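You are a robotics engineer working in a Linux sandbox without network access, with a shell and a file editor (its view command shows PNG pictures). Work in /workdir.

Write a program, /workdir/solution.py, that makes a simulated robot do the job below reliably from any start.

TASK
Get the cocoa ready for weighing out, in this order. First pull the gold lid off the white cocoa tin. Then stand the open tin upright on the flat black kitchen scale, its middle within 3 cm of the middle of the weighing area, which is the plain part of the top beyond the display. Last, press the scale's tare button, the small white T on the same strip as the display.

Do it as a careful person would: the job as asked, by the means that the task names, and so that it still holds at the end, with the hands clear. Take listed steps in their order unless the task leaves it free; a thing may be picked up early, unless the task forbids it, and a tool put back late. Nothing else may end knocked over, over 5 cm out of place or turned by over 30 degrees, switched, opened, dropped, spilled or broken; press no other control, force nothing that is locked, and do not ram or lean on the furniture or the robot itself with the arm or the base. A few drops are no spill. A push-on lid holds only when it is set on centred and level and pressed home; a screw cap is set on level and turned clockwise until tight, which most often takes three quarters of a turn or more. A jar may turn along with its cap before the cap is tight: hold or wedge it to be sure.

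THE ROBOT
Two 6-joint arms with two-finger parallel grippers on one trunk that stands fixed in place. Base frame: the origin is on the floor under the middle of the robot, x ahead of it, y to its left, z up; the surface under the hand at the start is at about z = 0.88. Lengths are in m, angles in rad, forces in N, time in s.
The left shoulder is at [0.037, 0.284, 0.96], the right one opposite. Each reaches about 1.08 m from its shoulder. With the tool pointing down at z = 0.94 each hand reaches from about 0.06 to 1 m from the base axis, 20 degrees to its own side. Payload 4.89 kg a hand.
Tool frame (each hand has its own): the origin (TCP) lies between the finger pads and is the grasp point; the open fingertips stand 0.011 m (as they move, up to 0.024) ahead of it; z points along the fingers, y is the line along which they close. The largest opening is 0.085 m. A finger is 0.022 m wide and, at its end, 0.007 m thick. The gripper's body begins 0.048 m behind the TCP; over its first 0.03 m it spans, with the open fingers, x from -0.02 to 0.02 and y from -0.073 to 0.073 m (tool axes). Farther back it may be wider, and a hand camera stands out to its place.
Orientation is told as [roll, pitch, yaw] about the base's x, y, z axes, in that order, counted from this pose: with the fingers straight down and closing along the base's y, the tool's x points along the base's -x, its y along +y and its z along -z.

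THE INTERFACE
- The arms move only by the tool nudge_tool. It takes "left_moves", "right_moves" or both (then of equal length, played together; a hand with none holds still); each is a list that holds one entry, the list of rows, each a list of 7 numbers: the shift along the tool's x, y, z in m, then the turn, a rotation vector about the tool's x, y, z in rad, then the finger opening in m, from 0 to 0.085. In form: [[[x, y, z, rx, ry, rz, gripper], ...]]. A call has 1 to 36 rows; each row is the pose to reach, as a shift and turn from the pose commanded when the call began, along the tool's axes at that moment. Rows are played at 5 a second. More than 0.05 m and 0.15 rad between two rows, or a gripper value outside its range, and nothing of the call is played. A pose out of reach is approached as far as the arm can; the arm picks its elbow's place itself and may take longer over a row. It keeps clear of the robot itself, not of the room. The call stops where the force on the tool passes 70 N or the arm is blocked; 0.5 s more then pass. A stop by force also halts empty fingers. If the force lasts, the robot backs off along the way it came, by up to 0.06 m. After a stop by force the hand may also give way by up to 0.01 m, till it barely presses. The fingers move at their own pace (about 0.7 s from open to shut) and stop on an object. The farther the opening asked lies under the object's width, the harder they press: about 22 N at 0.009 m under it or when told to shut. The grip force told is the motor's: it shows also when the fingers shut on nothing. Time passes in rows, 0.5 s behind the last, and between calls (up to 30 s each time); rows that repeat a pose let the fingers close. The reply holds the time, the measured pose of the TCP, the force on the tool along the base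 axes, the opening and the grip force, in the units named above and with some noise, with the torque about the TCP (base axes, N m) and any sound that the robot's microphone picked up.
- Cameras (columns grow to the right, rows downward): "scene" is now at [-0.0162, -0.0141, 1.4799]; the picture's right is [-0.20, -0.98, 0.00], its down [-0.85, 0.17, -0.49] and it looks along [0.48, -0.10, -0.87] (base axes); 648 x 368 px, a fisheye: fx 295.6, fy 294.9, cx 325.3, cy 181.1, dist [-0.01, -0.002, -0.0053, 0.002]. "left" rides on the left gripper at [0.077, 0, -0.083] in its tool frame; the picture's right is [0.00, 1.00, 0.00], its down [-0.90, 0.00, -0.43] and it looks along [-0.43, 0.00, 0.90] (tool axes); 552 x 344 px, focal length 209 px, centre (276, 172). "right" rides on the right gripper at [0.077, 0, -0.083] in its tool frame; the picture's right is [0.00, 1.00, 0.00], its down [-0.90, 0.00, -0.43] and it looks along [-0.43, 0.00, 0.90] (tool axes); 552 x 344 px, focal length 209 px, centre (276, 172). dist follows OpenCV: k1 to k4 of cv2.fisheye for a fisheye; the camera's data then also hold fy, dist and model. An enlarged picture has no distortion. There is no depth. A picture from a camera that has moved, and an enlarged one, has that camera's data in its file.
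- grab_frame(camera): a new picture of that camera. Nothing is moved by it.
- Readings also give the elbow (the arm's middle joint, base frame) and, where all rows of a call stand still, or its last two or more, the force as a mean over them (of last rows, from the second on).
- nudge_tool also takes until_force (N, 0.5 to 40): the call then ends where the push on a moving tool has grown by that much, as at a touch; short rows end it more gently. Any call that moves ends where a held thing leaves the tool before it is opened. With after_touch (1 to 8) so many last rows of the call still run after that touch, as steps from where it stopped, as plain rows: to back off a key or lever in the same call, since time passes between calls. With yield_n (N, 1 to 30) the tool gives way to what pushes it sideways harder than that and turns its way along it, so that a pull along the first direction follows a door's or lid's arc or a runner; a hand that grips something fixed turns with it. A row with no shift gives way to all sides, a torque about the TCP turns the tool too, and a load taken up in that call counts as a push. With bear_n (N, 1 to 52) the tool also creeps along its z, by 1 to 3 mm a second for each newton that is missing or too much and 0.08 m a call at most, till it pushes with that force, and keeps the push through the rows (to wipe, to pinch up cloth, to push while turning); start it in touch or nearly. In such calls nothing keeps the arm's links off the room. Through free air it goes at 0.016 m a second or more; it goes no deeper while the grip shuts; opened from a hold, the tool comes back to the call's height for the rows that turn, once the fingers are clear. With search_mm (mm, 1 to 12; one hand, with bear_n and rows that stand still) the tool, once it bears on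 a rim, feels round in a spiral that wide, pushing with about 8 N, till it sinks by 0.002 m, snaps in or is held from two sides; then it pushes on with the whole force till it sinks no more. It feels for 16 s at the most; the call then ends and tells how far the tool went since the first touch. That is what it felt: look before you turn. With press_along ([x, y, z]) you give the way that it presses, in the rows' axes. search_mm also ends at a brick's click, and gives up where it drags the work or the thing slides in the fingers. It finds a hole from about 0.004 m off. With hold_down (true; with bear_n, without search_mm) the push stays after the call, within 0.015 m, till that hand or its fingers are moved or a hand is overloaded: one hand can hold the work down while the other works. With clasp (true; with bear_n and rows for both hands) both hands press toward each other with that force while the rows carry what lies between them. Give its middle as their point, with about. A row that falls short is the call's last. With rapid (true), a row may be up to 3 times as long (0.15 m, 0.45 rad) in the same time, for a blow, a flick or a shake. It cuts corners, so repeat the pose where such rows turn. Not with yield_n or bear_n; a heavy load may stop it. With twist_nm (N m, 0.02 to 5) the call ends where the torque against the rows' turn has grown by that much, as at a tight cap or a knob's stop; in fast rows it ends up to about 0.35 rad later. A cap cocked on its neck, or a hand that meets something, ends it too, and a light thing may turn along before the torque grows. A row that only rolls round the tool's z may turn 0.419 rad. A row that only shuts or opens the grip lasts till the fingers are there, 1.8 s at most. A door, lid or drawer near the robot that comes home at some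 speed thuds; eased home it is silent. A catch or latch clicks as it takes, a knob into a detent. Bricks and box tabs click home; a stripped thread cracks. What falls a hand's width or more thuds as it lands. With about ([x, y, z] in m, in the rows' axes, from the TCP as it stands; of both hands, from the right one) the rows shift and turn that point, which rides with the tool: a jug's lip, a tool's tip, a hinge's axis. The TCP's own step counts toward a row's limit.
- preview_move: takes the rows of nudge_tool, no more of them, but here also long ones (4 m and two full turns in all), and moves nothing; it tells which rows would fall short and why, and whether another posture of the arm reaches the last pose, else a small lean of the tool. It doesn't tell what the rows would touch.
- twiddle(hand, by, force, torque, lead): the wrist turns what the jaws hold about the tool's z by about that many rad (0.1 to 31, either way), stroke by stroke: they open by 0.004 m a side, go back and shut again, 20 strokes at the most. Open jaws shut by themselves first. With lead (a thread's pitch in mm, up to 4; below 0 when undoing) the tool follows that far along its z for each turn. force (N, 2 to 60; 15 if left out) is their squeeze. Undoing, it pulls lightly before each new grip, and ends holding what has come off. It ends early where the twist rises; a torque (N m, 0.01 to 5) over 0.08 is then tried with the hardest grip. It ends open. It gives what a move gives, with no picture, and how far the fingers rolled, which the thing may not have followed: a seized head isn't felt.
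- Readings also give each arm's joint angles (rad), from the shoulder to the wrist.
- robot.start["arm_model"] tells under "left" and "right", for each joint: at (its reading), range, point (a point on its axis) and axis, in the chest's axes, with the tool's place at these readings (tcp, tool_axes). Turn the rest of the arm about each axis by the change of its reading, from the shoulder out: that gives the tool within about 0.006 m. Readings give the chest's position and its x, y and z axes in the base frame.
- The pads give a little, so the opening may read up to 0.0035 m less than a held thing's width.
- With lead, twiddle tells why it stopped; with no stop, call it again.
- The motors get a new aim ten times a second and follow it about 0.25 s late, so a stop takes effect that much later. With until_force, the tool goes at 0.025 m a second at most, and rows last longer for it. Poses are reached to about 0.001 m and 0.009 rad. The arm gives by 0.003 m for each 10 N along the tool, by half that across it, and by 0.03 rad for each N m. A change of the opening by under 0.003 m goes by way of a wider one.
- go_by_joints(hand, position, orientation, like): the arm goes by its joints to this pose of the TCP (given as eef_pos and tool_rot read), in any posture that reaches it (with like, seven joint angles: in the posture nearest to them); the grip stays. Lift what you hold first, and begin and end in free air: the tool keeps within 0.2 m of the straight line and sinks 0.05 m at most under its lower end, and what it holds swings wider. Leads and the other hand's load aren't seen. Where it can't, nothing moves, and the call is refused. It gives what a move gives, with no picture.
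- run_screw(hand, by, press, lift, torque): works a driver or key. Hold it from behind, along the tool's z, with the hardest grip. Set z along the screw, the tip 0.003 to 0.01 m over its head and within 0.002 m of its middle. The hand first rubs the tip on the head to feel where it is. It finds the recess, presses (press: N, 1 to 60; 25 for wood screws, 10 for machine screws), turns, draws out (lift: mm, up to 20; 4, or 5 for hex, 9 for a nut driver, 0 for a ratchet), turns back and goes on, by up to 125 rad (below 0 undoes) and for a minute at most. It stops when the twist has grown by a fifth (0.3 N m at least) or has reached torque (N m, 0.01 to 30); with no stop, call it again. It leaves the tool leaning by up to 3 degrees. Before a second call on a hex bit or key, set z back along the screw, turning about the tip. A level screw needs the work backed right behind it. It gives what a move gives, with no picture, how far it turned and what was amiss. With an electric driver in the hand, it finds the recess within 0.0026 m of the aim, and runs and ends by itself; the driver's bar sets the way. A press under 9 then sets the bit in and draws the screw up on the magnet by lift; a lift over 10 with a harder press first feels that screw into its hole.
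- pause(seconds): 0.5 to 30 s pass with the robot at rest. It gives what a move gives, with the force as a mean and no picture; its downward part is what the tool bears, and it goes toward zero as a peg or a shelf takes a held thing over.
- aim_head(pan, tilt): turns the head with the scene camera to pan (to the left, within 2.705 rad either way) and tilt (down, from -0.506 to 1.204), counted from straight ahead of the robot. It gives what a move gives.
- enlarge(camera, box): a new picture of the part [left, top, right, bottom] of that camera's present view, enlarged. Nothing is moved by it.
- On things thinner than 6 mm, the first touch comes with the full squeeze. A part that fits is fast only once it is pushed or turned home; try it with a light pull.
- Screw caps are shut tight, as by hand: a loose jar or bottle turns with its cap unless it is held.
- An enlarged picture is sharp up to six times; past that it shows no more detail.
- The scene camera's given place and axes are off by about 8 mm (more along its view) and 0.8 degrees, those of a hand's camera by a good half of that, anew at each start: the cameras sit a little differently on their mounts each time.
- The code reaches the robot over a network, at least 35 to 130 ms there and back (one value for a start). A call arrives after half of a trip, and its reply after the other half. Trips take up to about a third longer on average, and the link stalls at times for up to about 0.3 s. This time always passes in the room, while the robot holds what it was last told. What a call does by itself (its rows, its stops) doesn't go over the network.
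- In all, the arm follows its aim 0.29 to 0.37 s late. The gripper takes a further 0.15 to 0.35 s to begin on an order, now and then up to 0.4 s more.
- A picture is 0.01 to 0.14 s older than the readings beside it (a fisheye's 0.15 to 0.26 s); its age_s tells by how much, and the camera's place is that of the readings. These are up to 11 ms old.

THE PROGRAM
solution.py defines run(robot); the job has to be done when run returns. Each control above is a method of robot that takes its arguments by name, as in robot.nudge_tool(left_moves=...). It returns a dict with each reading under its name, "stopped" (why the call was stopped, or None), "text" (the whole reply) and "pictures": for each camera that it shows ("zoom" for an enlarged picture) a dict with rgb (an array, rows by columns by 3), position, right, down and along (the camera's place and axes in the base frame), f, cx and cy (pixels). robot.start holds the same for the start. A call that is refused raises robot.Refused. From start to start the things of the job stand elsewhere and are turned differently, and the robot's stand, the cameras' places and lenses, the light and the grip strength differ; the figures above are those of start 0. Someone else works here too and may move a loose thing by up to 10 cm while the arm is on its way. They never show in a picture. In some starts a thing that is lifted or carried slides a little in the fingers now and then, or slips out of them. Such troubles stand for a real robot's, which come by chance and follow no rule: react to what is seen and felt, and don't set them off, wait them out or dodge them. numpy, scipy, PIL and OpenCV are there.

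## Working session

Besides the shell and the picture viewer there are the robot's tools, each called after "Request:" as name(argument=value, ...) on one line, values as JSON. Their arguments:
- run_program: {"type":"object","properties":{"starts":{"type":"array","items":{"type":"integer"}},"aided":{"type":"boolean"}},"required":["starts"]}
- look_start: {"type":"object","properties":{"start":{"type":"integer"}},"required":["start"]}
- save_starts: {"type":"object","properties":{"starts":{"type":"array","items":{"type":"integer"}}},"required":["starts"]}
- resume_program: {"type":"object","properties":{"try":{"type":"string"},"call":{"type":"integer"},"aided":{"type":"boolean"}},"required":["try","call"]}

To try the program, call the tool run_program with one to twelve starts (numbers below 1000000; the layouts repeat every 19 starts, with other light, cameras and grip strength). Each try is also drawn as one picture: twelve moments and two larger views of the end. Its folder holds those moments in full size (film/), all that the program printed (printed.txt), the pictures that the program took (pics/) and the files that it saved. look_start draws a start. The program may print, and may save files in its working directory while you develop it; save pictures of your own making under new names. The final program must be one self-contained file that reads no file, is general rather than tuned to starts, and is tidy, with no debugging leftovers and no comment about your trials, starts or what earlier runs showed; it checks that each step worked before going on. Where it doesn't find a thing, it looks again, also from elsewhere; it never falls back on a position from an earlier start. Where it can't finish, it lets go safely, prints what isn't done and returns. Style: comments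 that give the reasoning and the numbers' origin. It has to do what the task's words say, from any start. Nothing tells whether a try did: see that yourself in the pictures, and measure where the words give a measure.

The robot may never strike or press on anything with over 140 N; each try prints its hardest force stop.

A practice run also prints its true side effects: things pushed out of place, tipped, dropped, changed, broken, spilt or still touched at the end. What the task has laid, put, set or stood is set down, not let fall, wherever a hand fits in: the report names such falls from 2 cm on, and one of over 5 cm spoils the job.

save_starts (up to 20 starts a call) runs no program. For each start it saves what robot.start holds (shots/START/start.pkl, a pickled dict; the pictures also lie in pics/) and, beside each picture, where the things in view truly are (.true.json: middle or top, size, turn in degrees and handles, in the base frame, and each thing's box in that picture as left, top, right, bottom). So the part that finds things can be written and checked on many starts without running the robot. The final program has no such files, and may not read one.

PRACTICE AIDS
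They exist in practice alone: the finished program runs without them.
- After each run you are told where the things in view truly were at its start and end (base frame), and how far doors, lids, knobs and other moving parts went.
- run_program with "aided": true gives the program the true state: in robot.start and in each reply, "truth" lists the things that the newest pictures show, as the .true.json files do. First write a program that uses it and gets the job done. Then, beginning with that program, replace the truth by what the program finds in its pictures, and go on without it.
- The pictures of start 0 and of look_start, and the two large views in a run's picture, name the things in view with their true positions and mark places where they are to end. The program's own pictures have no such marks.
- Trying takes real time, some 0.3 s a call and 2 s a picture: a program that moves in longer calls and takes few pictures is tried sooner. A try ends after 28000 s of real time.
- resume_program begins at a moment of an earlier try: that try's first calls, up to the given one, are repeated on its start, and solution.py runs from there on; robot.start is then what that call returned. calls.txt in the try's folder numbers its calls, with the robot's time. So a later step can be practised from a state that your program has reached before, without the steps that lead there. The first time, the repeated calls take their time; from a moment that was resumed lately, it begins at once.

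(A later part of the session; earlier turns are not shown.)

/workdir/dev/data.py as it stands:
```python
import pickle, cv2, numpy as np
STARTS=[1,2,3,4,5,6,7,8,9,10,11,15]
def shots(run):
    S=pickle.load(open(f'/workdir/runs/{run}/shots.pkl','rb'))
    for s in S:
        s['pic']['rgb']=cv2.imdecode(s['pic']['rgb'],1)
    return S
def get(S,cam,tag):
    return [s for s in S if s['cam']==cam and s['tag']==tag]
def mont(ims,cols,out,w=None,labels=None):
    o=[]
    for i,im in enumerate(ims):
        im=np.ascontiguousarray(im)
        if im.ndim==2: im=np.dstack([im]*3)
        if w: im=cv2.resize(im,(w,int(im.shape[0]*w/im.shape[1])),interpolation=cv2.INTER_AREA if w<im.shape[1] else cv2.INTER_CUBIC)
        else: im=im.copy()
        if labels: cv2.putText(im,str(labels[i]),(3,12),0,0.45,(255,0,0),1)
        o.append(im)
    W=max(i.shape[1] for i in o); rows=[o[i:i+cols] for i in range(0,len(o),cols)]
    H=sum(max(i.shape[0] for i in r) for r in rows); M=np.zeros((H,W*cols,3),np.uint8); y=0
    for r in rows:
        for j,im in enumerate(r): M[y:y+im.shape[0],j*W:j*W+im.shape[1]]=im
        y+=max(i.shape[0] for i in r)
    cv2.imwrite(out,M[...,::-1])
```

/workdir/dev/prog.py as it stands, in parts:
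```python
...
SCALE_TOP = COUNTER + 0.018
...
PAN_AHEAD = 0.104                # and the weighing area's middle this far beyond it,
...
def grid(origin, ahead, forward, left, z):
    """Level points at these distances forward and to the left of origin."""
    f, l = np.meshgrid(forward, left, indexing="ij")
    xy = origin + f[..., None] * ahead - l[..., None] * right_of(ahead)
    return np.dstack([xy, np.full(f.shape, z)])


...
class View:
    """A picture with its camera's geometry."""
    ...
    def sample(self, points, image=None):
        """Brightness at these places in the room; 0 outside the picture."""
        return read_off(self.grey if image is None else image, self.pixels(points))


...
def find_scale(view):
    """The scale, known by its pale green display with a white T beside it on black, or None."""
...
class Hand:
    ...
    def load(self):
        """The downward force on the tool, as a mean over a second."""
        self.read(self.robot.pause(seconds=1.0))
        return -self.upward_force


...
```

Request:
run_program(starts=[401,402,403,404,405,406,407,408,409,410,411,412], aided=false)

```text
start 401: the program ran to its end; ended at 154 s after 79 calls; force stops 0; side effects: none; picture: runs/024_start401/film.png
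truly, at the start (base frame, m): cocoa tin middle [0.492, -0.164, 0.943], turned -58.0 degrees; kitchen scale pan top [0.768, 0.135, 0.898], turned -90.0 degrees; kitchen scale tare button middle [0.664, 0.08, 0.899], slid to -0.0 (shut 0.0, open 0.002); lid middle [0.492, -0.164, 1.0], turned -58.0 degrees; microwave power dial middle [0.741, 0.326, 1.074], turned to 180.0 degrees (shut 0.0, open 180.0); microwave timer dial middle [0.741, 0.326, 0.977], turned to 0.0 degrees (shut 0.0, open 300.0); mug middle [0.73, -0.3, 0.927], turned 180.0 degrees; used plate middle [0.72, -0.125, 0.89], turned -90.0 degrees; kitchen scale middle [0.75, 0.135, 0.889], turned -90.0 degrees; tea towel middle [0.563, 0.47, 0.883], its own corners [[0.449, 0.303, 0.881], [0.454, 0.305, 0.883], [0.453, 0.311, 0.884], [0.453, 0.316, 0.886]], 27% lying open; top drawer middle [0.612, -0.149, 0.761], slid to 0.0 (shut 0.0, open 0.475); worn sponge middle [0.832, -0.315, 0.892]; microwave door middle [0.768, 0.556, 1.021], turned to 0.0 degrees (shut 0.0, open 100.0); teapot lid middle [0.925, -0.194, 1.009], turned -90.0 degrees; dish brush middle [0.778, -0.405, 0.9], turned 0.0 degrees; used cup middle [0.845, -0.005, 0.92], turned 70.0 degrees
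truly, at the end (base frame, m): cocoa tin middle [0.767, 0.135, 0.961], turned -49.0 degrees; kitchen scale pan top [0.768, 0.135, 0.898], turned -90.0 degrees; kitchen scale tare button middle [0.664, 0.08, 0.899], slid to -0.0 (shut 0.0, open 0.002); microwave power dial middle [0.741, 0.326, 1.074], turned to 180.0 degrees (shut 0.0, open 180.0); microwave timer dial middle [0.741, 0.326, 0.977], turned to 0.0 degrees (shut 0.0, open 300.0); crumb middle [0.536, 0.208, 0.883], turned -75.0 degrees; used plate middle [0.72, -0.125, 0.89], turned -90.0 degrees; crumb middle [0.533, 0.172, 0.883], turned -4.0 degrees; crumb middle [0.544, 0.158, 0.883], turned -23.0 degrees; crumb middle [0.524, 0.154, 0.882], turned 20.0 degrees; tea towel middle [0.563, 0.47, 0.883], its own corners [[0.449, 0.303, 0.881], [0.454, 0.305, 0.883], [0.453, 0.311, 0.884], [0.453, 0.316, 0.886]], 27% lying open; crumb middle [0.532, 0.139, 0.883], turned -66.0 degrees; used cup middle [0.845, -0.005, 0.92], turned 70.0 degrees; crumb middle [0.542, 0.107, 0.882], turned 77.0 degrees; mug middle [0.73, -0.3, 0.927], turned 180.0 degrees; teapot lid middle [0.925, -0.194, 1.009], turned -90.0 degrees
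truly, parts that move: kitchen scale tare button slides from 0 (shut) to 2 (open) mm: -0 at the start, -0 to 1.5 on the way, -0 at the end; microwave power dial turns from 0 (shut) to 180 (open) degrees: 180 at the start, 180 to 180 on the way, 180 at the end; microwave timer dial turns from 0 (shut) to 300 (open) degrees: 0 at the start, 0 to 0 on the way, 0 at the end; top drawer slides from 0 (shut) to 475 (open) mm: 0 at the start, 0 to 0 on the way, 0 at the end; microwave door turns from 0 (shut) to 100 (open) degrees: 0 at the start, 0 to 0 on the way, 0 at the end; dial turns from 0 (shut) to 355 (open) degrees: 0 at the start, 0 to 0 on the way, 0 at the end; second drawer slides from 0 (shut) to 475 (open) mm: 0 at the start, 0 to 0 on the way, 0 at the end; kettle lid turns from 0 (shut) to 82 (open) degrees: -0 at the start, -0 to -0 on the way, -0 at the end
Done: the open tin stands on the scale, and the scale is tared.

start 402: the program ran to its end; ended at 156 s after 80 calls; force stops 0; side effects: none; picture: runs/024_start402/film.png
truly, at the start (base frame, m): cocoa tin middle [0.493, 0.092, 0.943], turned -151.0 degrees; kitchen scale pan top [0.818, 0.185, 0.898], turned -90.0 degrees; kitchen scale tare button middle [0.714, 0.13, 0.899], slid to -0.0 (shut 0.0, open 0.002); lid middle [0.493, 0.092, 1.0], turned -151.0 degrees; microwave power dial middle [0.791, 0.376, 1.074], turned to 180.0 degrees (shut 0.0, open 180.0); microwave timer dial middle [0.791, 0.376, 0.977], turned to 0.0 degrees (shut 0.0, open 300.0); tea towel middle [0.613, 0.52, 0.883], its own corners [[0.499, 0.353, 0.881], [0.504, 0.355, 0.883], [0.503, 0.361, 0.884], [0.503, 0.366, 0.886]], 27% lying open; used plate middle [0.77, -0.075, 0.89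], turned -90.0 degrees
truly, at the end (base frame, m): cocoa tin middle [0.819, 0.187, 0.961], turned -159.0 degrees; kitchen scale pan top [0.818, 0.185, 0.898], turned -90.0 degrees; kitchen scale tare button middle [0.714, 0.13, 0.899], slid to -0.0 (shut 0.0, open 0.002); microwave power dial middle [0.791, 0.376, 1.074], turned to 180.0 degrees (shut 0.0, open 180.0); microwave timer dial middle [0.791, 0.376, 0.977], turned to 0.0 degrees (shut 0.0, open 300.0); crumb middle [0.586, 0.258, 0.883], turned -75.0 degrees; used plate middle [0.77, -0.075, 0.89], turned -90.0 degrees; crumb middle [0.559, 0.231, 0.883], turned -59.0 degrees; crumb middle [0.583, 0.222, 0.883], turned -4.0 degrees; crumb middle [0.594, 0.208, 0.883], turned -23.0 degrees; crumb middle [0.574, 0.204, 0.882], turned 20.0 degrees; tea towel middle [0.613, 0.52, 0.883], its own corners [[0.499, 0.353, 0.881], [0.504, 0.355, 0.883], [0.503, 0.361, 0.884], [0.503, 0.366, 0.886]], 27% lying open; crumb middle [0.582, 0.189, 0.883], turned -66.0 degrees; crumb middle [0.566, 0.176, 0.882], turned 25.0 degrees; lid middle [0.543, -0.059, 0.889], turned -148.0 degrees; used cup middle [0.895, 0.045, 0.92], turned 70.0 degrees
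truly, parts that move: kitchen scale tare button slides from 0 (shut) to 2 (open) mm: -0 at the start, -0 to 1.5 on the way, -0 at the end; microwave power dial turns from 0 (shut) to 180 (open) degrees: 180 at the start, 180 to 180 on the way, 180 at the end; microwave timer dial turns from 0 (shut) to 300 (open) degrees: 0 at the start, 0 to 0 on the way, 0 at the end; microwave door turns from 0 (shut) to 100 (open) degrees: 0 at the start, 0 to 0 on the way, 0 at the end; top drawer slides from 0 (shut) to 475 (open) mm: 0 at the start, 0 to 0 on the way, 0 at the end; second drawer slides from 0 (shut) to 475 (open) mm: 0 at the start, 0 to 0 on the way, 0 at the end; third drawer slides from 0 (shut) to 475 (open) mm: 0 at the start, 0 to 0 on the way, 0 at the end; kettle lid turns from 0 (shut) to 82 (open) degrees: -0 at the start, -0 to -0 on the way, -0 at the end
Done: the open tin stands on the scale, and the scale is tared.

start 403: the program ran to its end; ended at 147 s after 78 calls; force stops 0; side effects: none; picture: runs/024_start403/film.png
truly, at the start (base frame, m): cocoa tin middle [0.483, 0.021, 0.943], turned -92.0 degrees; kitchen scale pan top [0.718, 0.185, 0.898], turned -90.0 degrees; kitchen scale tare button middle [0.614, 0.13, 0.899], slid to -0.0 (shut 0.0, open 0.002); lid middle [0.483, 0.021, 1.0], turned -92.0 degrees; microwave power dial middle [0.69, 0.376, 1.074], turned to 180.0 degrees (shut 0.0, open 180.0); microwave timer dial middle [0.69, 0.376, 0.977], turned to 0.0 degrees (shut 0.0, open 300.0); used plate middle [0.67, -0.075, 0.89], turned -90.0 degrees; mug middle [0.68, -0.25, 0.927], turned 180.0 degrees; tea towel middle [0.513, 0.52, 0.883], its own corners [[0.399, 0.353, 0.881], [0.404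, 0.355, 0.883], [0.403, 0.362, 0.884], [0.403, 0.366, 0.886]], 27% lying open; kitchen scale middle [0.7, 0.185, 0.889], turned -90.0 degrees; top drawer middle [0.562, -0.099, 0.761], slid to 0.0 (shut 0.0, open 0.475)
truly, at the end (base frame, m): cocoa tin middle [0.718, 0.187, 0.961], turned -91.0 degrees; kitchen scale pan top [0.718, 0.185, 0.898], turned -90.0 degrees; kitchen scale tare button middle [0.614, 0.13, 0.899], slid to -0.0 (shut 0.0, open 0.002); microwave power dial middle [0.69, 0.376, 1.074], turned to 180.0 degrees (shut 0.0, open 180.0); microwave timer dial middle [0.69, 0.376, 0.977], turned to 0.0 degrees (shut 0.0, open 300.0); crumb middle [0.486, 0.258, 0.883], turned -75.0 degrees; used plate middle [0.67, -0.075, 0.89], turned -90.0 degrees; crumb middle [0.459, 0.231, 0.883], turned -59.0 degrees; crumb middle [0.483, 0.222, 0.883], turned -4.0 degrees; crumb middle [0.494, 0.208, 0.883], turned -23.0 degrees; crumb middle [0.474, 0.204, 0.882], turned 20.0 degrees; tea towel middle [0.513, 0.52, 0.883], its own corners [[0.399, 0.353, 0.881], [0.404, 0.355, 0.883], [0.403, 0.362, 0.884], [0.403, 0.366, 0.886]], 27% lying open; crumb middle [0.482, 0.189, 0.883], turned -66.0 degrees; used cup middle [0.795, 0.045, 0.92], turned 70.0 degrees; crumb middle [0.492, 0.157, 0.882], turned 77.0 degrees; mug middle [0.68, -0.25, 0.927], turned 180.0 degrees
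truly, parts that move: kitchen scale tare button slides from 0 (shut) to 2 (open) mm: -0 at the start, -0 to 1.5 on the way, -0 at the end; microwave power dial turns from 0 (shut) to 180 (open) degrees: 180 at the start, 180 to 180 on the way, 180 at the end; microwave timer dial turns from 0 (shut) to 300 (open) degrees: 0 at the start, 0 to 0 on the way, 0 at the end; top drawer slides from 0 (shut) to 475 (open) mm: 0 at the start, 0 to 0 on the way, 0 at the end; microwave door turns from 0 (shut) to 100 (open) degrees: 0 at the start, 0 to 0 on the way, 0 at the end; microwave turntable turns from 0 (shut) to 90 (open) degrees: 0 at the start, 0 to 0 on the way, 0 at the end; dial turns from 0 (shut) to 355 (open) degrees: 0 at the start, 0 to 0 on the way, 0 at the end; kettle switch turns from 0 (shut) to 14 (open) degrees: 0 at the start, 0 to 0 on the way, 0 at the end
Done: the open tin stands on the scale, and the scale is tared.

start 404: the program ran to its end; ended at 147 s after 74 calls; force stops 0; side effects: none; picture: runs/024_start404/film.png
truly, at the start (base frame, m): cocoa tin middle [0.474, -0.09, 0.943], turned -23.0 degrees; kitchen scale pan top [0.768, 0.185, 0.898], turned -90.0 degrees; kitchen scale tare button middle [0.664, 0.13, 0.899], slid to -0.0 (shut 0.0, open 0.002); lid middle [0.474, -0.09, 1.0], turned -23.0 degrees; microwave power dial middle [0.741, 0.376, 1.074], turned to 180.0 degrees (shut 0.0, open 180.0); microwave timer dial middle [0.741, 0.376, 0.977], turned to 0.0 degrees (shut 0.0, open 300.0); tea towel middle [0.563, 0.52, 0.883], its own corners [[0.449, 0.353, 0.881], [0.454, 0.355, 0.883], [0.453, 0.361, 0.884], [0.453, 0.366, 0.886]], 27% lying open; kitchen scale middle [0.75, 0.185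, 0.889], turned -90.0 degrees; used plate middle [0.72, -0.075, 0.89], turned -90.0 degrees; mug middle [0.73, -0.25, 0.927], turned 180.0 degrees
truly, at the end (base frame, m): cocoa tin middle [0.768, 0.185, 0.961], turned -11.0 degrees; kitchen scale pan top [0.768, 0.185, 0.898], turned -90.0 degrees; kitchen scale tare button middle [0.664, 0.13, 0.899], slid to -0.0 (shut 0.0, open 0.002); microwave power dial middle [0.741, 0.376, 1.074], turned to 180.0 degrees (shut 0.0, open 180.0); microwave timer dial middle [0.741, 0.376, 0.977], turned to 0.0 degrees (shut 0.0, open 300.0); crumb middle [0.536, 0.258, 0.883], turned -75.0 degrees; used plate middle [0.72, -0.075, 0.89], turned -90.0 degrees; crumb middle [0.533, 0.222, 0.883], turned -4.0 degrees; crumb middle [0.544, 0.208, 0.883], turned -23.0 degrees; crumb middle [0.524, 0.204, 0.882], turned 20.0 degrees; tea towel middle [0.563, 0.52, 0.883], its own corners [[0.449, 0.353, 0.881], [0.454, 0.355, 0.883], [0.453, 0.361, 0.884], [0.453, 0.366, 0.886]], 27% lying open; crumb middle [0.532, 0.189, 0.883], turned -66.0 degrees; crumb middle [0.564, 0.187, 0.882], turned 83.0 degrees; crumb middle [0.542, 0.157, 0.882], turned 77.0 degrees; used cup middle [0.845, 0.045, 0.92], turned 70.0 degrees; mug middle [0.73, -0.25, 0.927], turned 180.0 degrees
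truly, parts that move: kitchen scale tare button slides from 0 (shut) to 2 (open) mm: -0 at the start, -0 to 1.6 on the way, -0 at the end; microwave power dial turns from 0 (shut) to 180 (open) degrees: 180 at the start, 180 to 180 on the way, 180 at the end; microwave timer dial turns from 0 (shut) to 300 (open) degrees: 0 at the start, 0 to 0 on the way, 0 at the end; microwave door turns from 0 (shut) to 100 (open) degrees: 0 at the start, 0 to 0 on the way, 0 at the end; dial turns from 0 (shut) to 355 (open) degrees: 0 at the start, 0 to 0 on the way, 0 at the end; top drawer slides from 0 (shut) to 475 (open) mm: 0 at the start, 0 to 0 on the way, 0 at the end; second drawer slides from 0 (shut) to 475 (open) mm: 0 at the start, 0 to 0 on the way, 0 at the end; kettle lid turns from 0 (shut) to 82 (open) degrees: -0 at the start, -0 to -0 on the way, -0 at the end
Done: the open tin stands on the scale, and the scale is tared.

start 405: the program ran to its end; ended at 158 s after 80 calls; force stops 0; side effects: none; picture: runs/024_start405/film.png
truly, at the start (base frame, m): cocoa tin middle [0.419, -0.096, 0.943], turned 13.0 degrees; kitchen scale pan top [0.718, 0.135, 0.898], turned -90.0 degrees; kitchen scale tare button middle [0.614, 0.08, 0.899], slid to -0.0 (shut 0.0, open 0.002); lid middle [0.419, -0.096, 1.0], turned 13.0 degrees; microwave power dial middle [0.69, 0.326, 1.074], turned to 180.0 degrees (shut 0.0, open 180.0); used plate middle [0.67, -0.125, 0.89], turned -90.0 degrees; microwave timer dial middle [0.69, 0.326, 0.977], turned to 0.0 degrees (shut 0.0, open 300.0); mug middle [0.68, -0.3, 0.927], turned 180.0 degrees; kitchen scale middle [0.7, 0.135, 0.889], turned -90.0 degrees
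truly, at the end (base frame, m): cocoa tin middle [0.717, 0.133, 0.961], turned 31.0 degrees; kitchen scale pan top [0.718, 0.135, 0.898], turned -90.0 degrees; kitchen scale tare button middle [0.614, 0.08, 0.899], slid to -0.0 (shut 0.0, open 0.002); microwave power dial middle [0.69, 0.326, 1.074], turned to 180.0 degrees (shut 0.0, open 180.0); microwave timer dial middle [0.69, 0.326, 0.977], turned to 0.0 degrees (shut 0.0, open 300.0); crumb middle [0.486, 0.208, 0.883], turned -75.0 degrees; used plate middle [0.67, -0.125, 0.89], turned -90.0 degrees; crumb middle [0.483, 0.172, 0.883], turned -4.0 degrees; crumb middle [0.494, 0.158, 0.883], turned -23.0 degrees; crumb middle [0.474, 0.154, 0.882], turned 20.0 degrees; crumb middle [0.482, 0.139, 0.883], turned -66.0 degrees; tea towel middle [0.513, 0.47, 0.883], its own corners [[0.399, 0.303, 0.881], [0.404, 0.305, 0.883], [0.403, 0.312, 0.884], [0.403, 0.316, 0.886]], 27% lying open; crumb middle [0.466, 0.126, 0.882], turned 25.0 degrees; crumb middle [0.492, 0.107, 0.882], turned 77.0 degrees; used cup middle [0.795, -0.005, 0.92], turned 70.0 degrees; mug middle [0.68, -0.3, 0.927], turned 180.0 degrees
truly, parts that move: kitchen scale tare button slides from 0 (shut) to 2 (open) mm: -0 at the start, -0 to 1.5 on the way, -0 at the end; microwave power dial turns from 0 (shut) to 180 (open) degrees: 180 at the start, 180 to 180 on the way, 180 at the end; microwave timer dial turns from 0 (shut) to 300 (open) degrees: 0 at the start, 0 to 0 on the way, 0 at the end; top drawer slides from 0 (shut) to 475 (open) mm: 0 at the start, 0 to 0 on the way, 0 at the end; microwave door turns from 0 (shut) to 100 (open) degrees: 0 at the start, 0 to 0 on the way, 0 at the end; dial turns from 0 (shut) to 355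 (open) degrees: 0 at the start, 0 to 0 on the way, 0 at the end; microwave turntable turns from 0 (shut) to 90 (open) degrees: 0 at the start, 0 to 0 on the way, 0 at the end; second drawer slides from 0 (shut) to 475 (open) mm: 0 at the start, 0 to 0 on the way, 0 at the end
Done: the open tin stands on the scale, and the scale is tared.

start 406: the program ran to its end; ended at 144 s after 73 calls; force stops 0; side effects: none; picture: runs/024_start406/film.png
truly, at the start (base frame, m): cocoa tin middle [0.533, -0.113, 0.943], turned 99.0 degrees; kitchen scale pan top [0.818, 0.185, 0.898], turned -90.0 degrees; kitchen scale tare button middle [0.714, 0.13, 0.899], slid to -0.0 (shut 0.0, open 0.002); lid middle [0.533, -0.113, 1.0], turned 99.0 degrees; microwave power dial middle [0.791, 0.376, 1.074], turned to 180.0 degrees (shut 0.0, open 180.0)
truly, at the end (base frame, m): cocoa tin middle [0.817, 0.184, 0.961], turned 107.0 degrees; kitchen scale pan top [0.818, 0.185, 0.898], turned -90.0 degrees; kitchen scale tare button middle [0.714, 0.13, 0.899], slid to -0.0 (shut 0.0, open 0.002); microwave power dial middle [0.791, 0.376, 1.074], turned to 180.0 degrees (shut 0.0, open 180.0); microwave timer dial middle [0.791, 0.376, 0.977], turned to 0.0 degrees (shut 0.0, open 300.0); crumb middle [0.586, 0.258, 0.883], turned -75.0 degrees; used plate middle [0.77, -0.075, 0.89], turned -90.0 degrees; crumb middle [0.583, 0.222, 0.883], turned -4.0 degrees; crumb middle [0.594, 0.208, 0.883], turned -23.0 degrees; crumb middle [0.574, 0.204, 0.882], turned 20.0 degrees; crumb middle [0.582, 0.189, 0.883], turned -66.0 degrees; crumb middle [0.614, 0.187, 0.882], turned 83.0 degrees; tea towel middle [0.613, 0.52, 0.883], its own corners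 [[0.499, 0.353, 0.881], [0.504, 0.355, 0.883], [0.503, 0.361, 0.884], [0.503, 0.366, 0.886]], 27% lying open; crumb middle [0.592, 0.157, 0.882], turned 77.0 degrees; used cup middle [0.895, 0.045, 0.92], turned 70.0 degrees; mug middle [0.78, -0.25, 0.927], turned 180.0 degrees
truly, parts that move: kitchen scale tare button slides from 0 (shut) to 2 (open) mm: -0 at the start, -0 to 1.5 on the way, -0 at the end; microwave power dial turns from 0 (shut) to 180 (open) degrees: 180 at the start, 180 to 180 on the way, 180 at the end; microwave timer dial turns from 0 (shut) to 300 (open) degrees: 0 at the start, 0 to 0 on the way, 0 at the end; microwave door turns from 0 (shut) to 100 (open) degrees: 0 at the start, 0 to 0 on the way, 0 at the end; top drawer slides from 0 (shut) to 475 (open) mm: 0 at the start, 0 to 0 on the way, 0 at the end; second drawer slides from 0 (shut) to 475 (open) mm: 0 at the start, 0 to 0 on the way, 0 at the end; kettle lid turns from 0 (shut) to 82 (open) degrees: -0 at the start, -0 to -0 on the way, -0 at the end
Done: the open tin stands on the scale, and the scale is tared.

start 407: the program ran to its end; ended at 133 s after 72 calls; force stops 0; side effects: none; picture: runs/024_start407/film.png
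truly, at the start (base frame, m): cocoa tin middle [0.43, -0.073, 0.943], turned 136.0 degrees; kitchen scale pan top [0.768, 0.085, 0.898], turned -90.0 degrees; kitchen scale tare button middle [0.664, 0.03, 0.899], slid to -0.0 (shut 0.0, open 0.002); lid middle [0.43, -0.073, 1.0], turned 136.0 degrees; microwave power dial middle [0.74, 0.276, 1.074], turned to 180.0 degrees (shut 0.0, open 180.0); microwave timer dial middle [0.74, 0.276, 0.977], turned to 0.0 degrees (shut 0.0, open 300.0); tea towel middle [0.563, 0.42, 0.883], its own corners [[0.449, 0.253, 0.881], [0.454, 0.255, 0.883], [0.453, 0.262, 0.884], [0.453, 0.266, 0.886]], 27% lying open; kitchen scale middle [0.75, 0.085, 0.889], turned -90.0 degrees; microwave door middle [0.768, 0.506, 1.021], turned to 0.0 degrees (shut 0.0, open 100.0); used plate middle [0.72, -0.175, 0.89], turned -90.0 degrees
truly, at the end (base frame, m): cocoa tin middle [0.771, 0.087, 0.961], turned 150.0 degrees; kitchen scale pan top [0.768, 0.085, 0.898], turned -90.0 degrees; kitchen scale tare button middle [0.664, 0.03, 0.899], slid to -0.0 (shut 0.0, open 0.002); microwave power dial middle [0.74, 0.276, 1.074], turned to 180.0 degrees (shut 0.0, open 180.0); microwave timer dial middle [0.74, 0.276, 0.977], turned to 0.0 degrees (shut 0.0, open 300.0); crumb middle [0.536, 0.158, 0.883], turned -75.0 degrees; used plate middle [0.72, -0.175, 0.89], turned -90.0 degrees; crumb middle [0.533, 0.122, 0.883], turned -4.0 degrees; crumb middle [0.544, 0.108, 0.883], turned -23.0 degrees; crumb middle [0.524, 0.104, 0.882], turned 20.0 degrees; tea towel middle [0.563, 0.42, 0.883], its own corners [[0.449, 0.253, 0.881], [0.454, 0.255, 0.883], [0.453, 0.262, 0.884], [0.453, 0.266, 0.886]], 27% lying open; crumb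 middle [0.532, 0.089, 0.883], turned -66.0 degrees; used cup middle [0.845, -0.055, 0.92], turned 70.0 degrees; crumb middle [0.542, 0.057, 0.882], turned 77.0 degrees; mug middle [0.73, -0.35, 0.927], turned 180.0 degrees; teapot lid middle [0.925, -0.244, 1.009], turned -90.0 degrees
truly, parts that move: kitchen scale tare button slides from 0 (shut) to 2 (open) mm: -0 at the start, -0 to 1.5 on the way, -0 at the end; microwave power dial turns from 0 (shut) to 180 (open) degrees: 180 at the start, 180 to 180 on the way, 180 at the end; microwave timer dial turns from 0 (shut) to 300 (open) degrees: 0 at the start, 0 to 0 on the way, 0 at the end; microwave door turns from 0 (shut) to 100 (open) degrees: 0 at the start, 0 to 0 on the way, 0 at the end; top drawer slides from 0 (shut) to 475 (open) mm: 0 at the start, 0 to 0 on the way, 0 at the end; dial turns from 0 (shut) to 355 (open) degrees: 0 at the start, 0 to 0 on the way, 0 at the end; second drawer slides from 0 (shut) to 475 (open) mm: 0 at the start, 0 to 0 on the way, 0 at the end; kettle switch turns from 0 (shut) to 14 (open) degrees: 0 at the start, 0 to 0 on the way, 0 at the end
Done: the open tin stands on the scale, and the scale is tared.

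start 408: the program ran to its end; ended at 157 s after 78 calls; force stops 0; side effects: none; picture: runs/024_start408/film.png
truly, at the start (base frame, m): cocoa tin middle [0.45, 0.038, 0.943], turned 89.0 degrees; kitchen scale pan top [0.768, 0.185, 0.898], turned -90.0 degrees; kitchen scale tare button middle [0.664, 0.13, 0.899], slid to -0.0 (shut 0.0, open 0.002); lid middle [0.45, 0.038, 1.0], turned 89.0 degrees; microwave power dial middle [0.741, 0.376, 1.074], turned to 180.0 degrees (shut 0.0, open 180.0); microwave timer dial middle [0.741, 0.376, 0.977], turned to 0.0 degrees (shut 0.0, open 300.0); used plate middle [0.72, -0.075, 0.89], turned -90.0 degrees; tea towel middle [0.563, 0.52, 0.883], its own corners [[0.449, 0.353, 0.881], [0.454, 0.355, 0.883], [0.453, 0.361, 0.884], [0.453, 0.366, 0.886]], 27% lying open; mug middle [0.73, -0.25, 0.927], turned 180.0 degrees; kitchen scale middle [0.75, 0.185, 0.889], turned -90.0 degrees
truly, at the end (base frame, m): cocoa tin middle [0.77, 0.183, 0.961], turned 91.0 degrees; kitchen scale pan top [0.768, 0.185, 0.898], turned -90.0 degrees; kitchen scale tare button middle [0.664, 0.13, 0.899], slid to -0.0 (shut 0.0, open 0.002); microwave power dial middle [0.741, 0.376, 1.074], turned to 180.0 degrees (shut 0.0, open 180.0); microwave timer dial middle [0.741, 0.376, 0.977], turned to 0.0 degrees (shut 0.0, open 300.0); crumb middle [0.536, 0.258, 0.883], turned -75.0 degrees; crumb middle [0.533, 0.222, 0.883], turned -4.0 degrees; used plate middle [0.72, -0.075, 0.89], turned -90.0 degrees; crumb middle [0.544, 0.208, 0.883], turned -23.0 degrees; crumb middle [0.524, 0.204, 0.882], turned 20.0 degrees; crumb middle [0.532, 0.189, 0.883], turned -66.0 degrees; tea towel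 middle [0.563, 0.52, 0.883], its own corners [[0.449, 0.353, 0.881], [0.454, 0.355, 0.883], [0.453, 0.361, 0.884], [0.453, 0.366, 0.886]], 27% lying open; crumb middle [0.542, 0.157, 0.882], turned 77.0 degrees; used cup middle [0.845, 0.045, 0.92], turned 70.0 degrees; mug middle [0.73, -0.25, 0.927], turned 180.0 degrees; teapot lid middle [0.925, -0.144, 1.009], turned -90.0 degrees
truly, parts that move: kitchen scale tare button slides from 0 (shut) to 2 (open) mm: -0 at the start, -0 to 1.5 on the way, -0 at the end; microwave power dial turns from 0 (shut) to 180 (open) degrees: 180 at the start, 180 to 180 on the way, 180 at the end; microwave timer dial turns from 0 (shut) to 300 (open) degrees: 0 at the start, 0 to 0 on the way, 0 at the end; microwave door turns from 0 (shut) to 100 (open) degrees: 0 at the start, 0 to 0 on the way, 0 at the end; dial turns from 0 (shut) to 355 (open) degrees: 0 at the start, 0 to 0 on the way, 0 at the end; top drawer slides from 0 (shut) to 475 (open) mm: 0 at the start, 0 to 0 on the way, 0 at the end; second drawer slides from 0 (shut) to 475 (open) mm: 0 at the start, 0 to 0 on the way, 0 at the end; kettle lid turns from 0 (shut) to 82 (open) degrees: -0 at the start, -0 to -0 on the way, -0 at the end
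Done: the open tin stands on the scale, and the scale is tared.

start 409: the program ran to its end; ended at 155 s after 79 calls; force stops 0; side effects: none; picture: runs/024_start409/film.png
truly, at the start (base frame, m): cocoa tin middle [0.553, -0.067, 0.943], turned -2.0 degrees; kitchen scale pan top [0.818, 0.085, 0.898], turned -90.0 degrees; kitchen scale tare button middle [0.714, 0.03, 0.899], slid to -0.0 (shut 0.0, open 0.002); lid middle [0.553, -0.067, 1.0], turned -2.0 degrees; microwave power dial middle [0.79, 0.277, 1.074], turned to 180.0 degrees (shut 0.0, open 180.0); microwave timer dial middle [0.79, 0.277, 0.977], turned to 0.0 degrees (shut 0.0, open 300.0)
truly, at the end (base frame, m): cocoa tin middle [0.817, 0.087, 0.961], turned 3.0 degrees; kitchen scale pan top [0.818, 0.085, 0.898], turned -90.0 degrees; kitchen scale tare button middle [0.714, 0.03, 0.899], slid to -0.0 (shut 0.0, open 0.002); microwave power dial middle [0.79, 0.277, 1.074], turned to 180.0 degrees (shut 0.0, open 180.0); microwave timer dial middle [0.79, 0.277, 0.977], turned to 0.0 degrees (shut 0.0, open 300.0); crumb middle [0.586, 0.158, 0.883], turned -75.0 degrees; used plate middle [0.77, -0.175, 0.89], turned -90.0 degrees; crumb middle [0.583, 0.122, 0.883], turned -4.0 degrees; crumb middle [0.594, 0.108, 0.883], turned -23.0 degrees; crumb middle [0.574, 0.104, 0.882], turned 20.0 degrees; tea towel middle [0.613, 0.42, 0.883], its own corners [[0.499, 0.253, 0.881], [0.504, 0.255, 0.883], [0.503, 0.262, 0.884], [0.503, 0.266, 0.886]], 27% lying open; crumb middle [0.582, 0.089, 0.883], turned -66.0 degrees; crumb middle [0.592, 0.057, 0.882], turned 77.0 degrees; used cup middle [0.895, -0.055, 0.92], turned 70.0 degrees; mug middle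 [0.78, -0.35, 0.927], turned 180.0 degrees; teapot lid middle [0.975, -0.244, 1.009], turned -90.0 degrees
truly, parts that move: kitchen scale tare button slides from 0 (shut) to 2 (open) mm: -0 at the start, -0 to 1.4 on the way, -0 at the end; microwave power dial turns from 0 (shut) to 180 (open) degrees: 180 at the start, 180 to 180 on the way, 180 at the end; microwave timer dial turns from 0 (shut) to 300 (open) degrees: 0 at the start, 0 to 0 on the way, 0 at the end; microwave door turns from 0 (shut) to 100 (open) degrees: 0 at the start, 0 to 0 on the way, 0 at the end; kettle switch turns from 0 (shut) to 14 (open) degrees: 0 at the start, 0 to 0 on the way, 0 at the end; kettle lid turns from 0 (shut) to 82 (open) degrees: -0 at the start, -0 to -0 on the way, -0 at the end; top drawer slides from 0 (shut) to 475 (open) mm: 0 at the start, 0 to 0 on the way, 0 at the end; second drawer slides from 0 (shut) to 475 (open) mm: 0 at the start, 0 to 0 on the way, 0 at the end
Done: the open tin stands on the scale, and the scale is tared.

start 410: the program ran to its end; ended at 155 s after 78 calls; force stops 0; side effects: none; picture: runs/024_start410/film.png
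truly, at the start (base frame, m): cocoa tin middle [0.534, 0.056, 0.943], turned 72.0 degrees; kitchen scale pan top [0.768, 0.185, 0.898], turned -90.0 degrees; kitchen scale tare button middle [0.664, 0.13, 0.899], slid to -0.0 (shut 0.0, open 0.002); microwave power dial middle [0.741, 0.376, 1.074], turned to 180.0 degrees (shut 0.0, open 180.0); lid middle [0.534, 0.056, 1.0], turned 72.0 degrees; microwave timer dial middle [0.741, 0.376, 0.977], turned to 0.0 degrees (shut 0.0, open 300.0); tea towel middle [0.563, 0.52, 0.883], its own corners [[0.449, 0.353, 0.881], [0.454, 0.355, 0.883], [0.453, 0.361, 0.884], [0.453, 0.366, 0.886]], 27% lying open; microwave door middle [0.768, 0.606, 1.021], turned to 0.0 degrees (shut 0.0, open 100.0); kitchen scale middle [0.75, 0.185, 0.889], turned -90.0 degrees; used plate middle [0.72, -0.075, 0.89], turned -90.0 degrees; mug middle [0.73, -0.25, 0.927], turned 180.0 degrees; top drawer middle [0.612, -0.099, 0.761], slid to 0.0 (shut 0.0, open 0.475)
truly, at the end (base frame, m): cocoa tin middle [0.769, 0.184, 0.961], turned 72.0 degrees; kitchen scale pan top [0.768, 0.185, 0.898], turned -90.0 degrees; kitchen scale tare button middle [0.664, 0.13, 0.899], slid to -0.0 (shut 0.0, open 0.002); microwave power dial middle [0.741, 0.376, 1.074], turned to 180.0 degrees (shut 0.0, open 180.0); microwave timer dial middle [0.741, 0.376, 0.977], turned to 0.0 degrees (shut 0.0, open 300.0); crumb middle [0.536, 0.258, 0.883], turned -75.0 degrees; used plate middle [0.72, -0.075, 0.89], turned -90.0 degrees; crumb middle [0.533, 0.222, 0.883], turned -4.0 degrees; crumb middle [0.544, 0.208, 0.883], turned -23.0 degrees; crumb middle [0.524, 0.204, 0.882], turned 20.0 degrees; tea towel middle [0.563, 0.52, 0.883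], its own corners [[0.449, 0.353, 0.881], [0.454, 0.355, 0.883], [0.453, 0.361, 0.884], [0.453, 0.366, 0.886]], 27% lying open; crumb middle [0.532, 0.189, 0.883], turned -66.0 degrees; used cup middle [0.845, 0.045, 0.92], turned 70.0 degrees; crumb middle [0.542, 0.157, 0.882], turned 77.0 degrees; mug middle [0.73, -0.25, 0.927], turned 180.0 degrees; teapot lid middle [0.925, -0.144, 1.009], turned -90.0 degrees
truly, parts that move: kitchen scale tare button slides from 0 (shut) to 2 (open) mm: -0 at the start, -0 to 1.6 on the way, -0 at the end; microwave power dial turns from 0 (shut) to 180 (open) degrees: 180 at the start, 180 to 180 on the way, 180 at the end; microwave timer dial turns from 0 (shut) to 300 (open) degrees: 0 at the start, 0 to 0 on the way, 0 at the end; microwave door turns from 0 (shut) to 100 (open) degrees: 0 at the start, 0 to 0 on the way, 0 at the end; top drawer slides from 0 (shut) to 475 (open) mm: 0 at the start, 0 to 0 on the way, 0 at the end; dial turns from 0 (shut) to 355 (open) degrees: 0 at the start, 0 to 0 on the way, 0 at the end; kettle lid turns from 0 (shut) to 82 (open) degrees: -0 at the start, -0 to -0 on the way, -0 at the end; kettle switch turns from 0 (shut) to 14 (open) degrees: 0 at the start, 0 to 0 on the way, 0 at the end
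Done: the open tin stands on the scale, and the scale is tared.

start 411: the program ran to its end; ended at 140 s after 72 calls; force stops 0; side effects: none; picture: runs/024_start411/film.png
truly, at the start (base frame, m): cocoa tin middle [0.585, -0.041, 0.943], turned -12.0 degrees; kitchen scale pan top [0.818, 0.135, 0.898], turned -90.0 degrees; kitchen scale tare button middle [0.714, 0.08, 0.899], slid to -0.0 (shut 0.0, open 0.002); lid middle [0.585, -0.041, 1.0], turned -12.0 degrees; microwave power dial middle [0.791, 0.326, 1.074], turned to 180.0 degrees (shut 0.0, open 180.0); microwave timer dial middle [0.791, 0.326, 0.977], turned to 0.0 degrees (shut 0.0, open 300.0); mug middle [0.78, -0.3, 0.927], turned 180.0 degrees; tea towel middle [0.613, 0.47, 0.883], its own corners [[0.499, 0.303, 0.881], [0.504, 0.305, 0.883], [0.503, 0.311, 0.884], [0.503, 0.316, 0.886]], 27% lying open; used plate middle [0.77, -0.125, 0.89], turned -90.0 degrees; kitchen scale middle [0.8, 0.135, 0.889], turned -90.0 degrees
truly, at the end (base frame, m): cocoa tin middle [0.818, 0.138, 0.961], turned -8.0 degrees; kitchen scale pan top [0.818, 0.135, 0.898], turned -90.0 degrees; kitchen scale tare button middle [0.714, 0.08, 0.899], slid to -0.0 (shut 0.0, open 0.002); microwave power dial middle [0.791, 0.326, 1.074], turned to 180.0 degrees (shut 0.0, open 180.0); microwave timer dial middle [0.791, 0.326, 0.977], turned to 0.0 degrees (shut 0.0, open 300.0); crumb middle [0.586, 0.208, 0.883], turned -75.0 degrees; used plate middle [0.77, -0.125, 0.89], turned -90.0 degrees; crumb middle [0.583, 0.172, 0.883], turned -4.0 degrees; crumb middle [0.594, 0.158, 0.883], turned -23.0 degrees; crumb middle [0.574, 0.154, 0.882], turned 20.0 degrees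; tea towel middle [0.613, 0.47, 0.883], its own corners [[0.499, 0.303, 0.881], [0.504, 0.305, 0.883], [0.503, 0.311, 0.884], [0.503, 0.316, 0.886]], 27% lying open; crumb middle [0.582, 0.139, 0.883], turned -66.0 degrees; used cup middle [0.895, -0.005, 0.92], turned 70.0 degrees; crumb middle [0.592, 0.107, 0.882], turned 77.0 degrees; mug middle [0.78, -0.3, 0.927], turned 180.0 degrees; teapot lid middle [0.975, -0.194, 1.009], turned -90.0 degrees
truly, parts that move: kitchen scale tare button slides from 0 (shut) to 2 (open) mm: -0 at the start, -0 to 1.5 on the way, -0 at the end; microwave power dial turns from 0 (shut) to 180 (open) degrees: 180 at the start, 180 to 180 on the way, 180 at the end; microwave timer dial turns from 0 (shut) to 300 (open) degrees: 0 at the start, 0 to 0 on the way, 0 at the end; microwave door turns from 0 (shut) to 100 (open) degrees: 0 at the start, 0 to 0 on the way, 0 at the end; kettle switch turns from 0 (shut) to 14 (open) degrees: 0 at the start, 0 to 0 on the way, 0 at the end; kettle lid turns from 0 (shut) to 82 (open) degrees: -0 at the start, -0 to -0 on the way, -0 at the end; top drawer slides from 0 (shut) to 475 (open) mm: 0 at the start, 0 to 0 on the way, 0 at the end; second drawer slides from 0 (shut) to 475 (open) mm: 0 at the start, 0 to 0 on the way, 0 at the end
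Done: the open tin stands on the scale, and the scale is tared.

start 412: the program ran to its end; ended at 141 s after 73 calls; force stops 0; side effects: none; picture: runs/024_start412/film.png
truly, at the start (base frame, m): cocoa tin middle [0.561, 0.008, 0.943], turned -170.0 degrees; kitchen scale pan top [0.768, 0.135, 0.898], turned -90.0 degrees; kitchen scale tare button middle [0.664, 0.08, 0.899], slid to -0.0 (shut 0.0, open 0.002); lid middle [0.561, 0.008, 1.0], turned -170.0 degrees; microwave power dial middle [0.74, 0.326, 1.074], turned to 180.0 degrees (shut 0.0, open 180.0); microwave timer dial middle [0.74, 0.326, 0.977], turned to 0.0 degrees (shut 0.0, open 300.0); used plate middle [0.72, -0.125, 0.89], turned -90.0 degrees; mug middle [0.73, -0.3, 0.927], turned 180.0 degrees; tea towel middle [0.563, 0.47, 0.883], its own corners [[0.449, 0.303, 0.881], [0.454, 0.305, 0.883], [0.453, 0.312, 0.884], [0.453, 0.316, 0.886]], 27% lying open; kitchen scale middle [0.75, 0.135, 0.889], turned -90.0 degrees; top drawer middle [0.612, -0.149, 0.761], slid to 0.0 (shut 0.0, open 0.475); worn sponge middle [0.832, -0.315, 0.892]; teapot lid middle [0.925, -0.194, 1.009], turned -90.0 degrees; used cup middle [0.845, -0.005, 0.92], turned 70.0 degrees; microwave door middle [0.768, 0.556, 1.021], turned to 0.0 degrees (shut 0.0, open 100.0); dish brush middle [0.778, -0.405, 0.9], turned 0.0 degrees
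truly, at the end (base frame, m): cocoa tin middle [0.768, 0.136, 0.961], turned -169.0 degrees; kitchen scale pan top [0.768, 0.135, 0.898], turned -90.0 degrees; kitchen scale tare button middle [0.664, 0.08, 0.899], slid to -0.0 (shut 0.0, open 0.002); microwave power dial middle [0.74, 0.326, 1.074], turned to 180.0 degrees (shut 0.0, open 180.0); microwave timer dial middle [0.74, 0.326, 0.977], turned to 0.0 degrees (shut 0.0, open 300.0); crumb middle [0.536, 0.208, 0.883], turned -75.0 degrees; used plate middle [0.72, -0.125, 0.89], turned -90.0 degrees; crumb middle [0.533, 0.172, 0.883], turned -4.0 degrees; crumb middle [0.544, 0.158, 0.883], turned -23.0 degrees; crumb middle [0.524, 0.154, 0.882], turned 20.0 degrees; crumb middle [0.532, 0.139, 0.883], turned -66.0 degrees; tea towel middle [0.563, 0.47, 0.883], its own corners [[0.449, 0.303, 0.881], [0.454, 0.305, 0.883], [0.453, 0.312, 0.884], [0.453, 0.316, 0.886]], 27% lying open; crumb middle [0.542, 0.107, 0.882], turned 77.0 degrees; used cup middle [0.845, -0.005, 0.92], turned 70.0 degrees; mug middle [0.73, -0.3, 0.927], turned 180.0 degrees; teapot lid middle [0.925, -0.194, 1.009], turned -90.0 degrees
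truly, parts that move: kitchen scale tare button slides from 0 (shut) to 2 (open) mm: -0 at the start, -0 to 1.5 on the way, -0 at the end; microwave power dial turns from 0 (shut) to 180 (open) degrees: 180 at the start, 180 to 180 on the way, 180 at the end; microwave timer dial turns from 0 (shut) to 300 (open) degrees: 0 at the start, 0 to 0 on the way, 0 at the end; top drawer slides from 0 (shut) to 475 (open) mm: 0 at the start, 0 to 0 on the way, 0 at the end; microwave door turns from 0 (shut) to 100 (open) degrees: 0 at the start, 0 to 0 on the way, 0 at the end; dial turns from 0 (shut) to 355 (open) degrees: 0 at the start, 0 to 0 on the way, 0 at the end; kettle switch turns from 0 (shut) to 14 (open) degrees: 0 at the start, 0 to 0 on the way, 0 at the end; kettle lid turns from 0 (shut) to 82 (open) degrees: -0 at the start, -0 to -0 on the way, -0 at the end
Done: the open tin stands on the scale, and the scale is tared.
```

```bash
cd /workdir && ls runs/024_start401 runs/024_start401/film && ls runs/024_start401/pics | tail -12 && for n in 401 402 403 404 405 406 407 408 409 410 411 412; do echo -n "$n: "; cat runs/024_start$n/printed.txt | tr '\n' '|'; echo; done
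```

```text
runs/024_start401:
calls.txt
film
film.png
pics
printed.txt
solution.py

runs/024_start401/film:
00_0s.png
01_10s.png
02_21s.png
03_38s.png
04_50s.png
05_61s.png
06_77s.png
07_88s.png
08_113s.png
09_129s.png
10_146s.png
11_154s.png
081_right.json
081_right.png
086_right.json
086_right.png
088_right.json
088_right.png
093_right.json
093_right.png
098_right.json
098_right.png
099_right.json
099_right.png
401: Done: the open tin stands on the scale, and the scale is tared.|
402: Done: the open tin stands on the scale, and the scale is tared.|
403: Done: the open tin stands on the scale, and the scale is tared.|
404: Done: the open tin stands on the scale, and the scale is tared.|
405: Done: the open tin stands on the scale, and the scale is tared.|
406: Done: the open tin stands on the scale, and the scale is tared.|
407: Done: the open tin stands on the scale, and the scale is tared.|
408: Done: the open tin stands on the scale, and the scale is tared.|
409: Done: the open tin stands on the scale, and the scale is tared.|
410: Done: the open tin stands on the scale, and the scale is tared.|
411: Done: the open tin stands on the scale, and the scale is tared.|
412: Done: the open tin stands on the scale, and the scale is tared.|
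```

View /workdir/runs/024_start405/film.png

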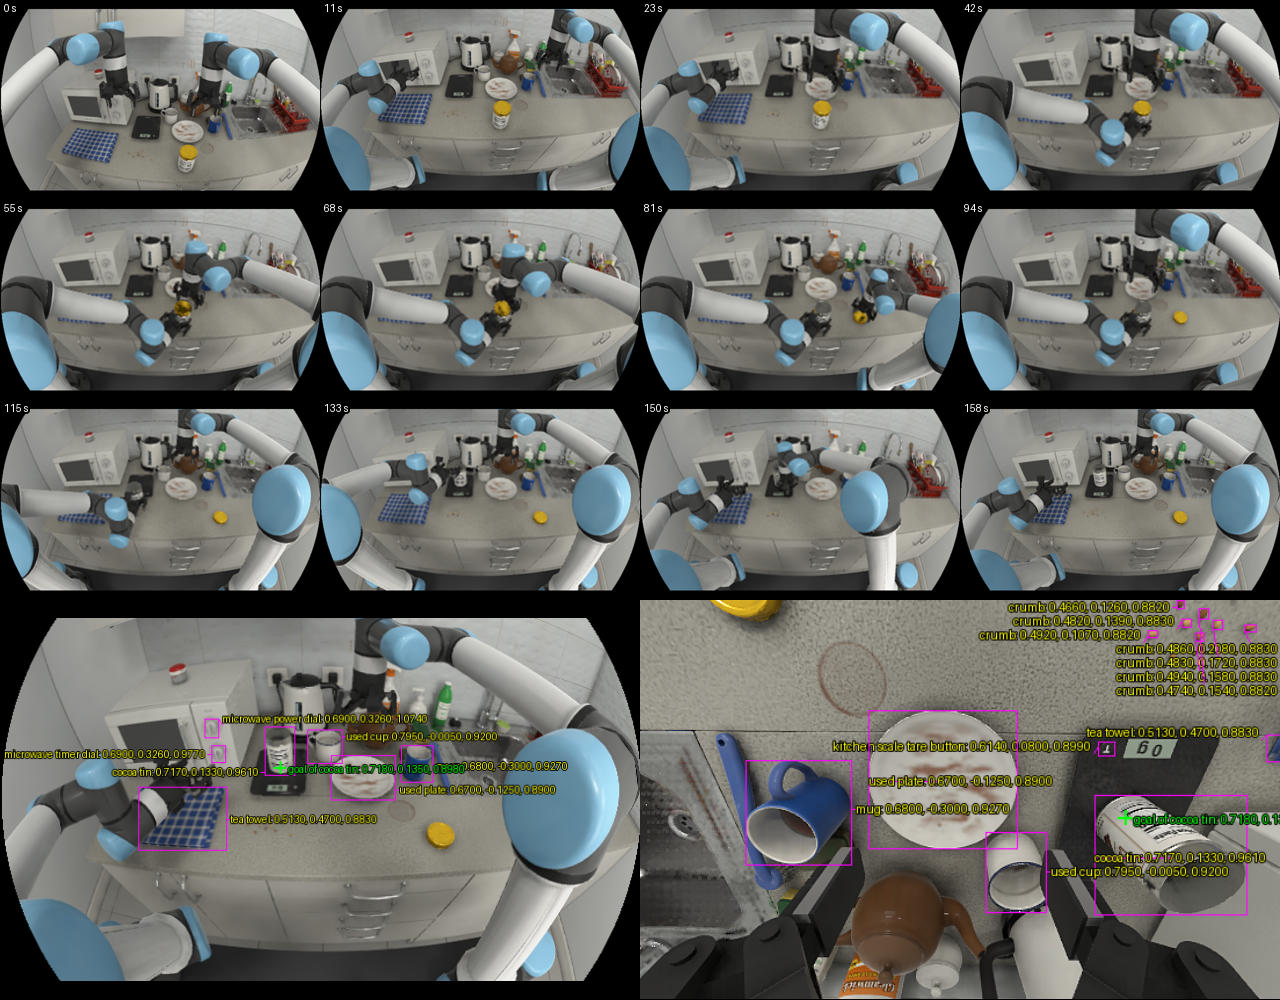

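```bash
cd /workdir/dev && cat > endview.py <<'EOF'
import sys, glob, json, cv2, numpy as np
from prog import *
from data import mont
run=sys.argv[1]
ims=[];labs=[]
for d in sorted(glob.glob(f'/workdir/runs/{run}_start*')):
    n=d.split('start')[-1]
    film=cv2.imread(sorted(glob.glob(d+'/film/*.png'))[-1])[...,::-1]
    h,w=film.shape[:2]
    film=cv2.resize(film[int(h*.15):int(h*.8),int(w*.2):int(w*.85)],(420,238),interpolation=cv2.INTER_CUBIC)
    p=sorted(glob.glob(d+'/pics/*_right.png'))[-1]
    pic=json.load(open(p[:-3]+'json')); pic['rgb']=cv2.imread(p)[...,::-1]
    v=View(pic,np.zeros(6)); s=find_scale(v)
    disp=s.pan-PAN_AHEAD*s.ahead
    g=grid(disp,s.ahead,np.arange(0.02,-0.02,-0.001),np.arange(0.04,-0.07,-0.001),SCALE_TOP)
    c=np.dstack([v.sample(g,pic['rgb'][...,k].astype(float)) for k in range(3)]).clip(0,255).astype(np.uint8)
    film=film.copy(); film[-c.shape[0]:,:c.shape[1]]=c
    ims.append(film); labs.append(n)
mont(ims,3,f'/workdir/dev/end_{run}.png',labels=labs)
EOF
python endview.py 024
```

```text
(no output)
```

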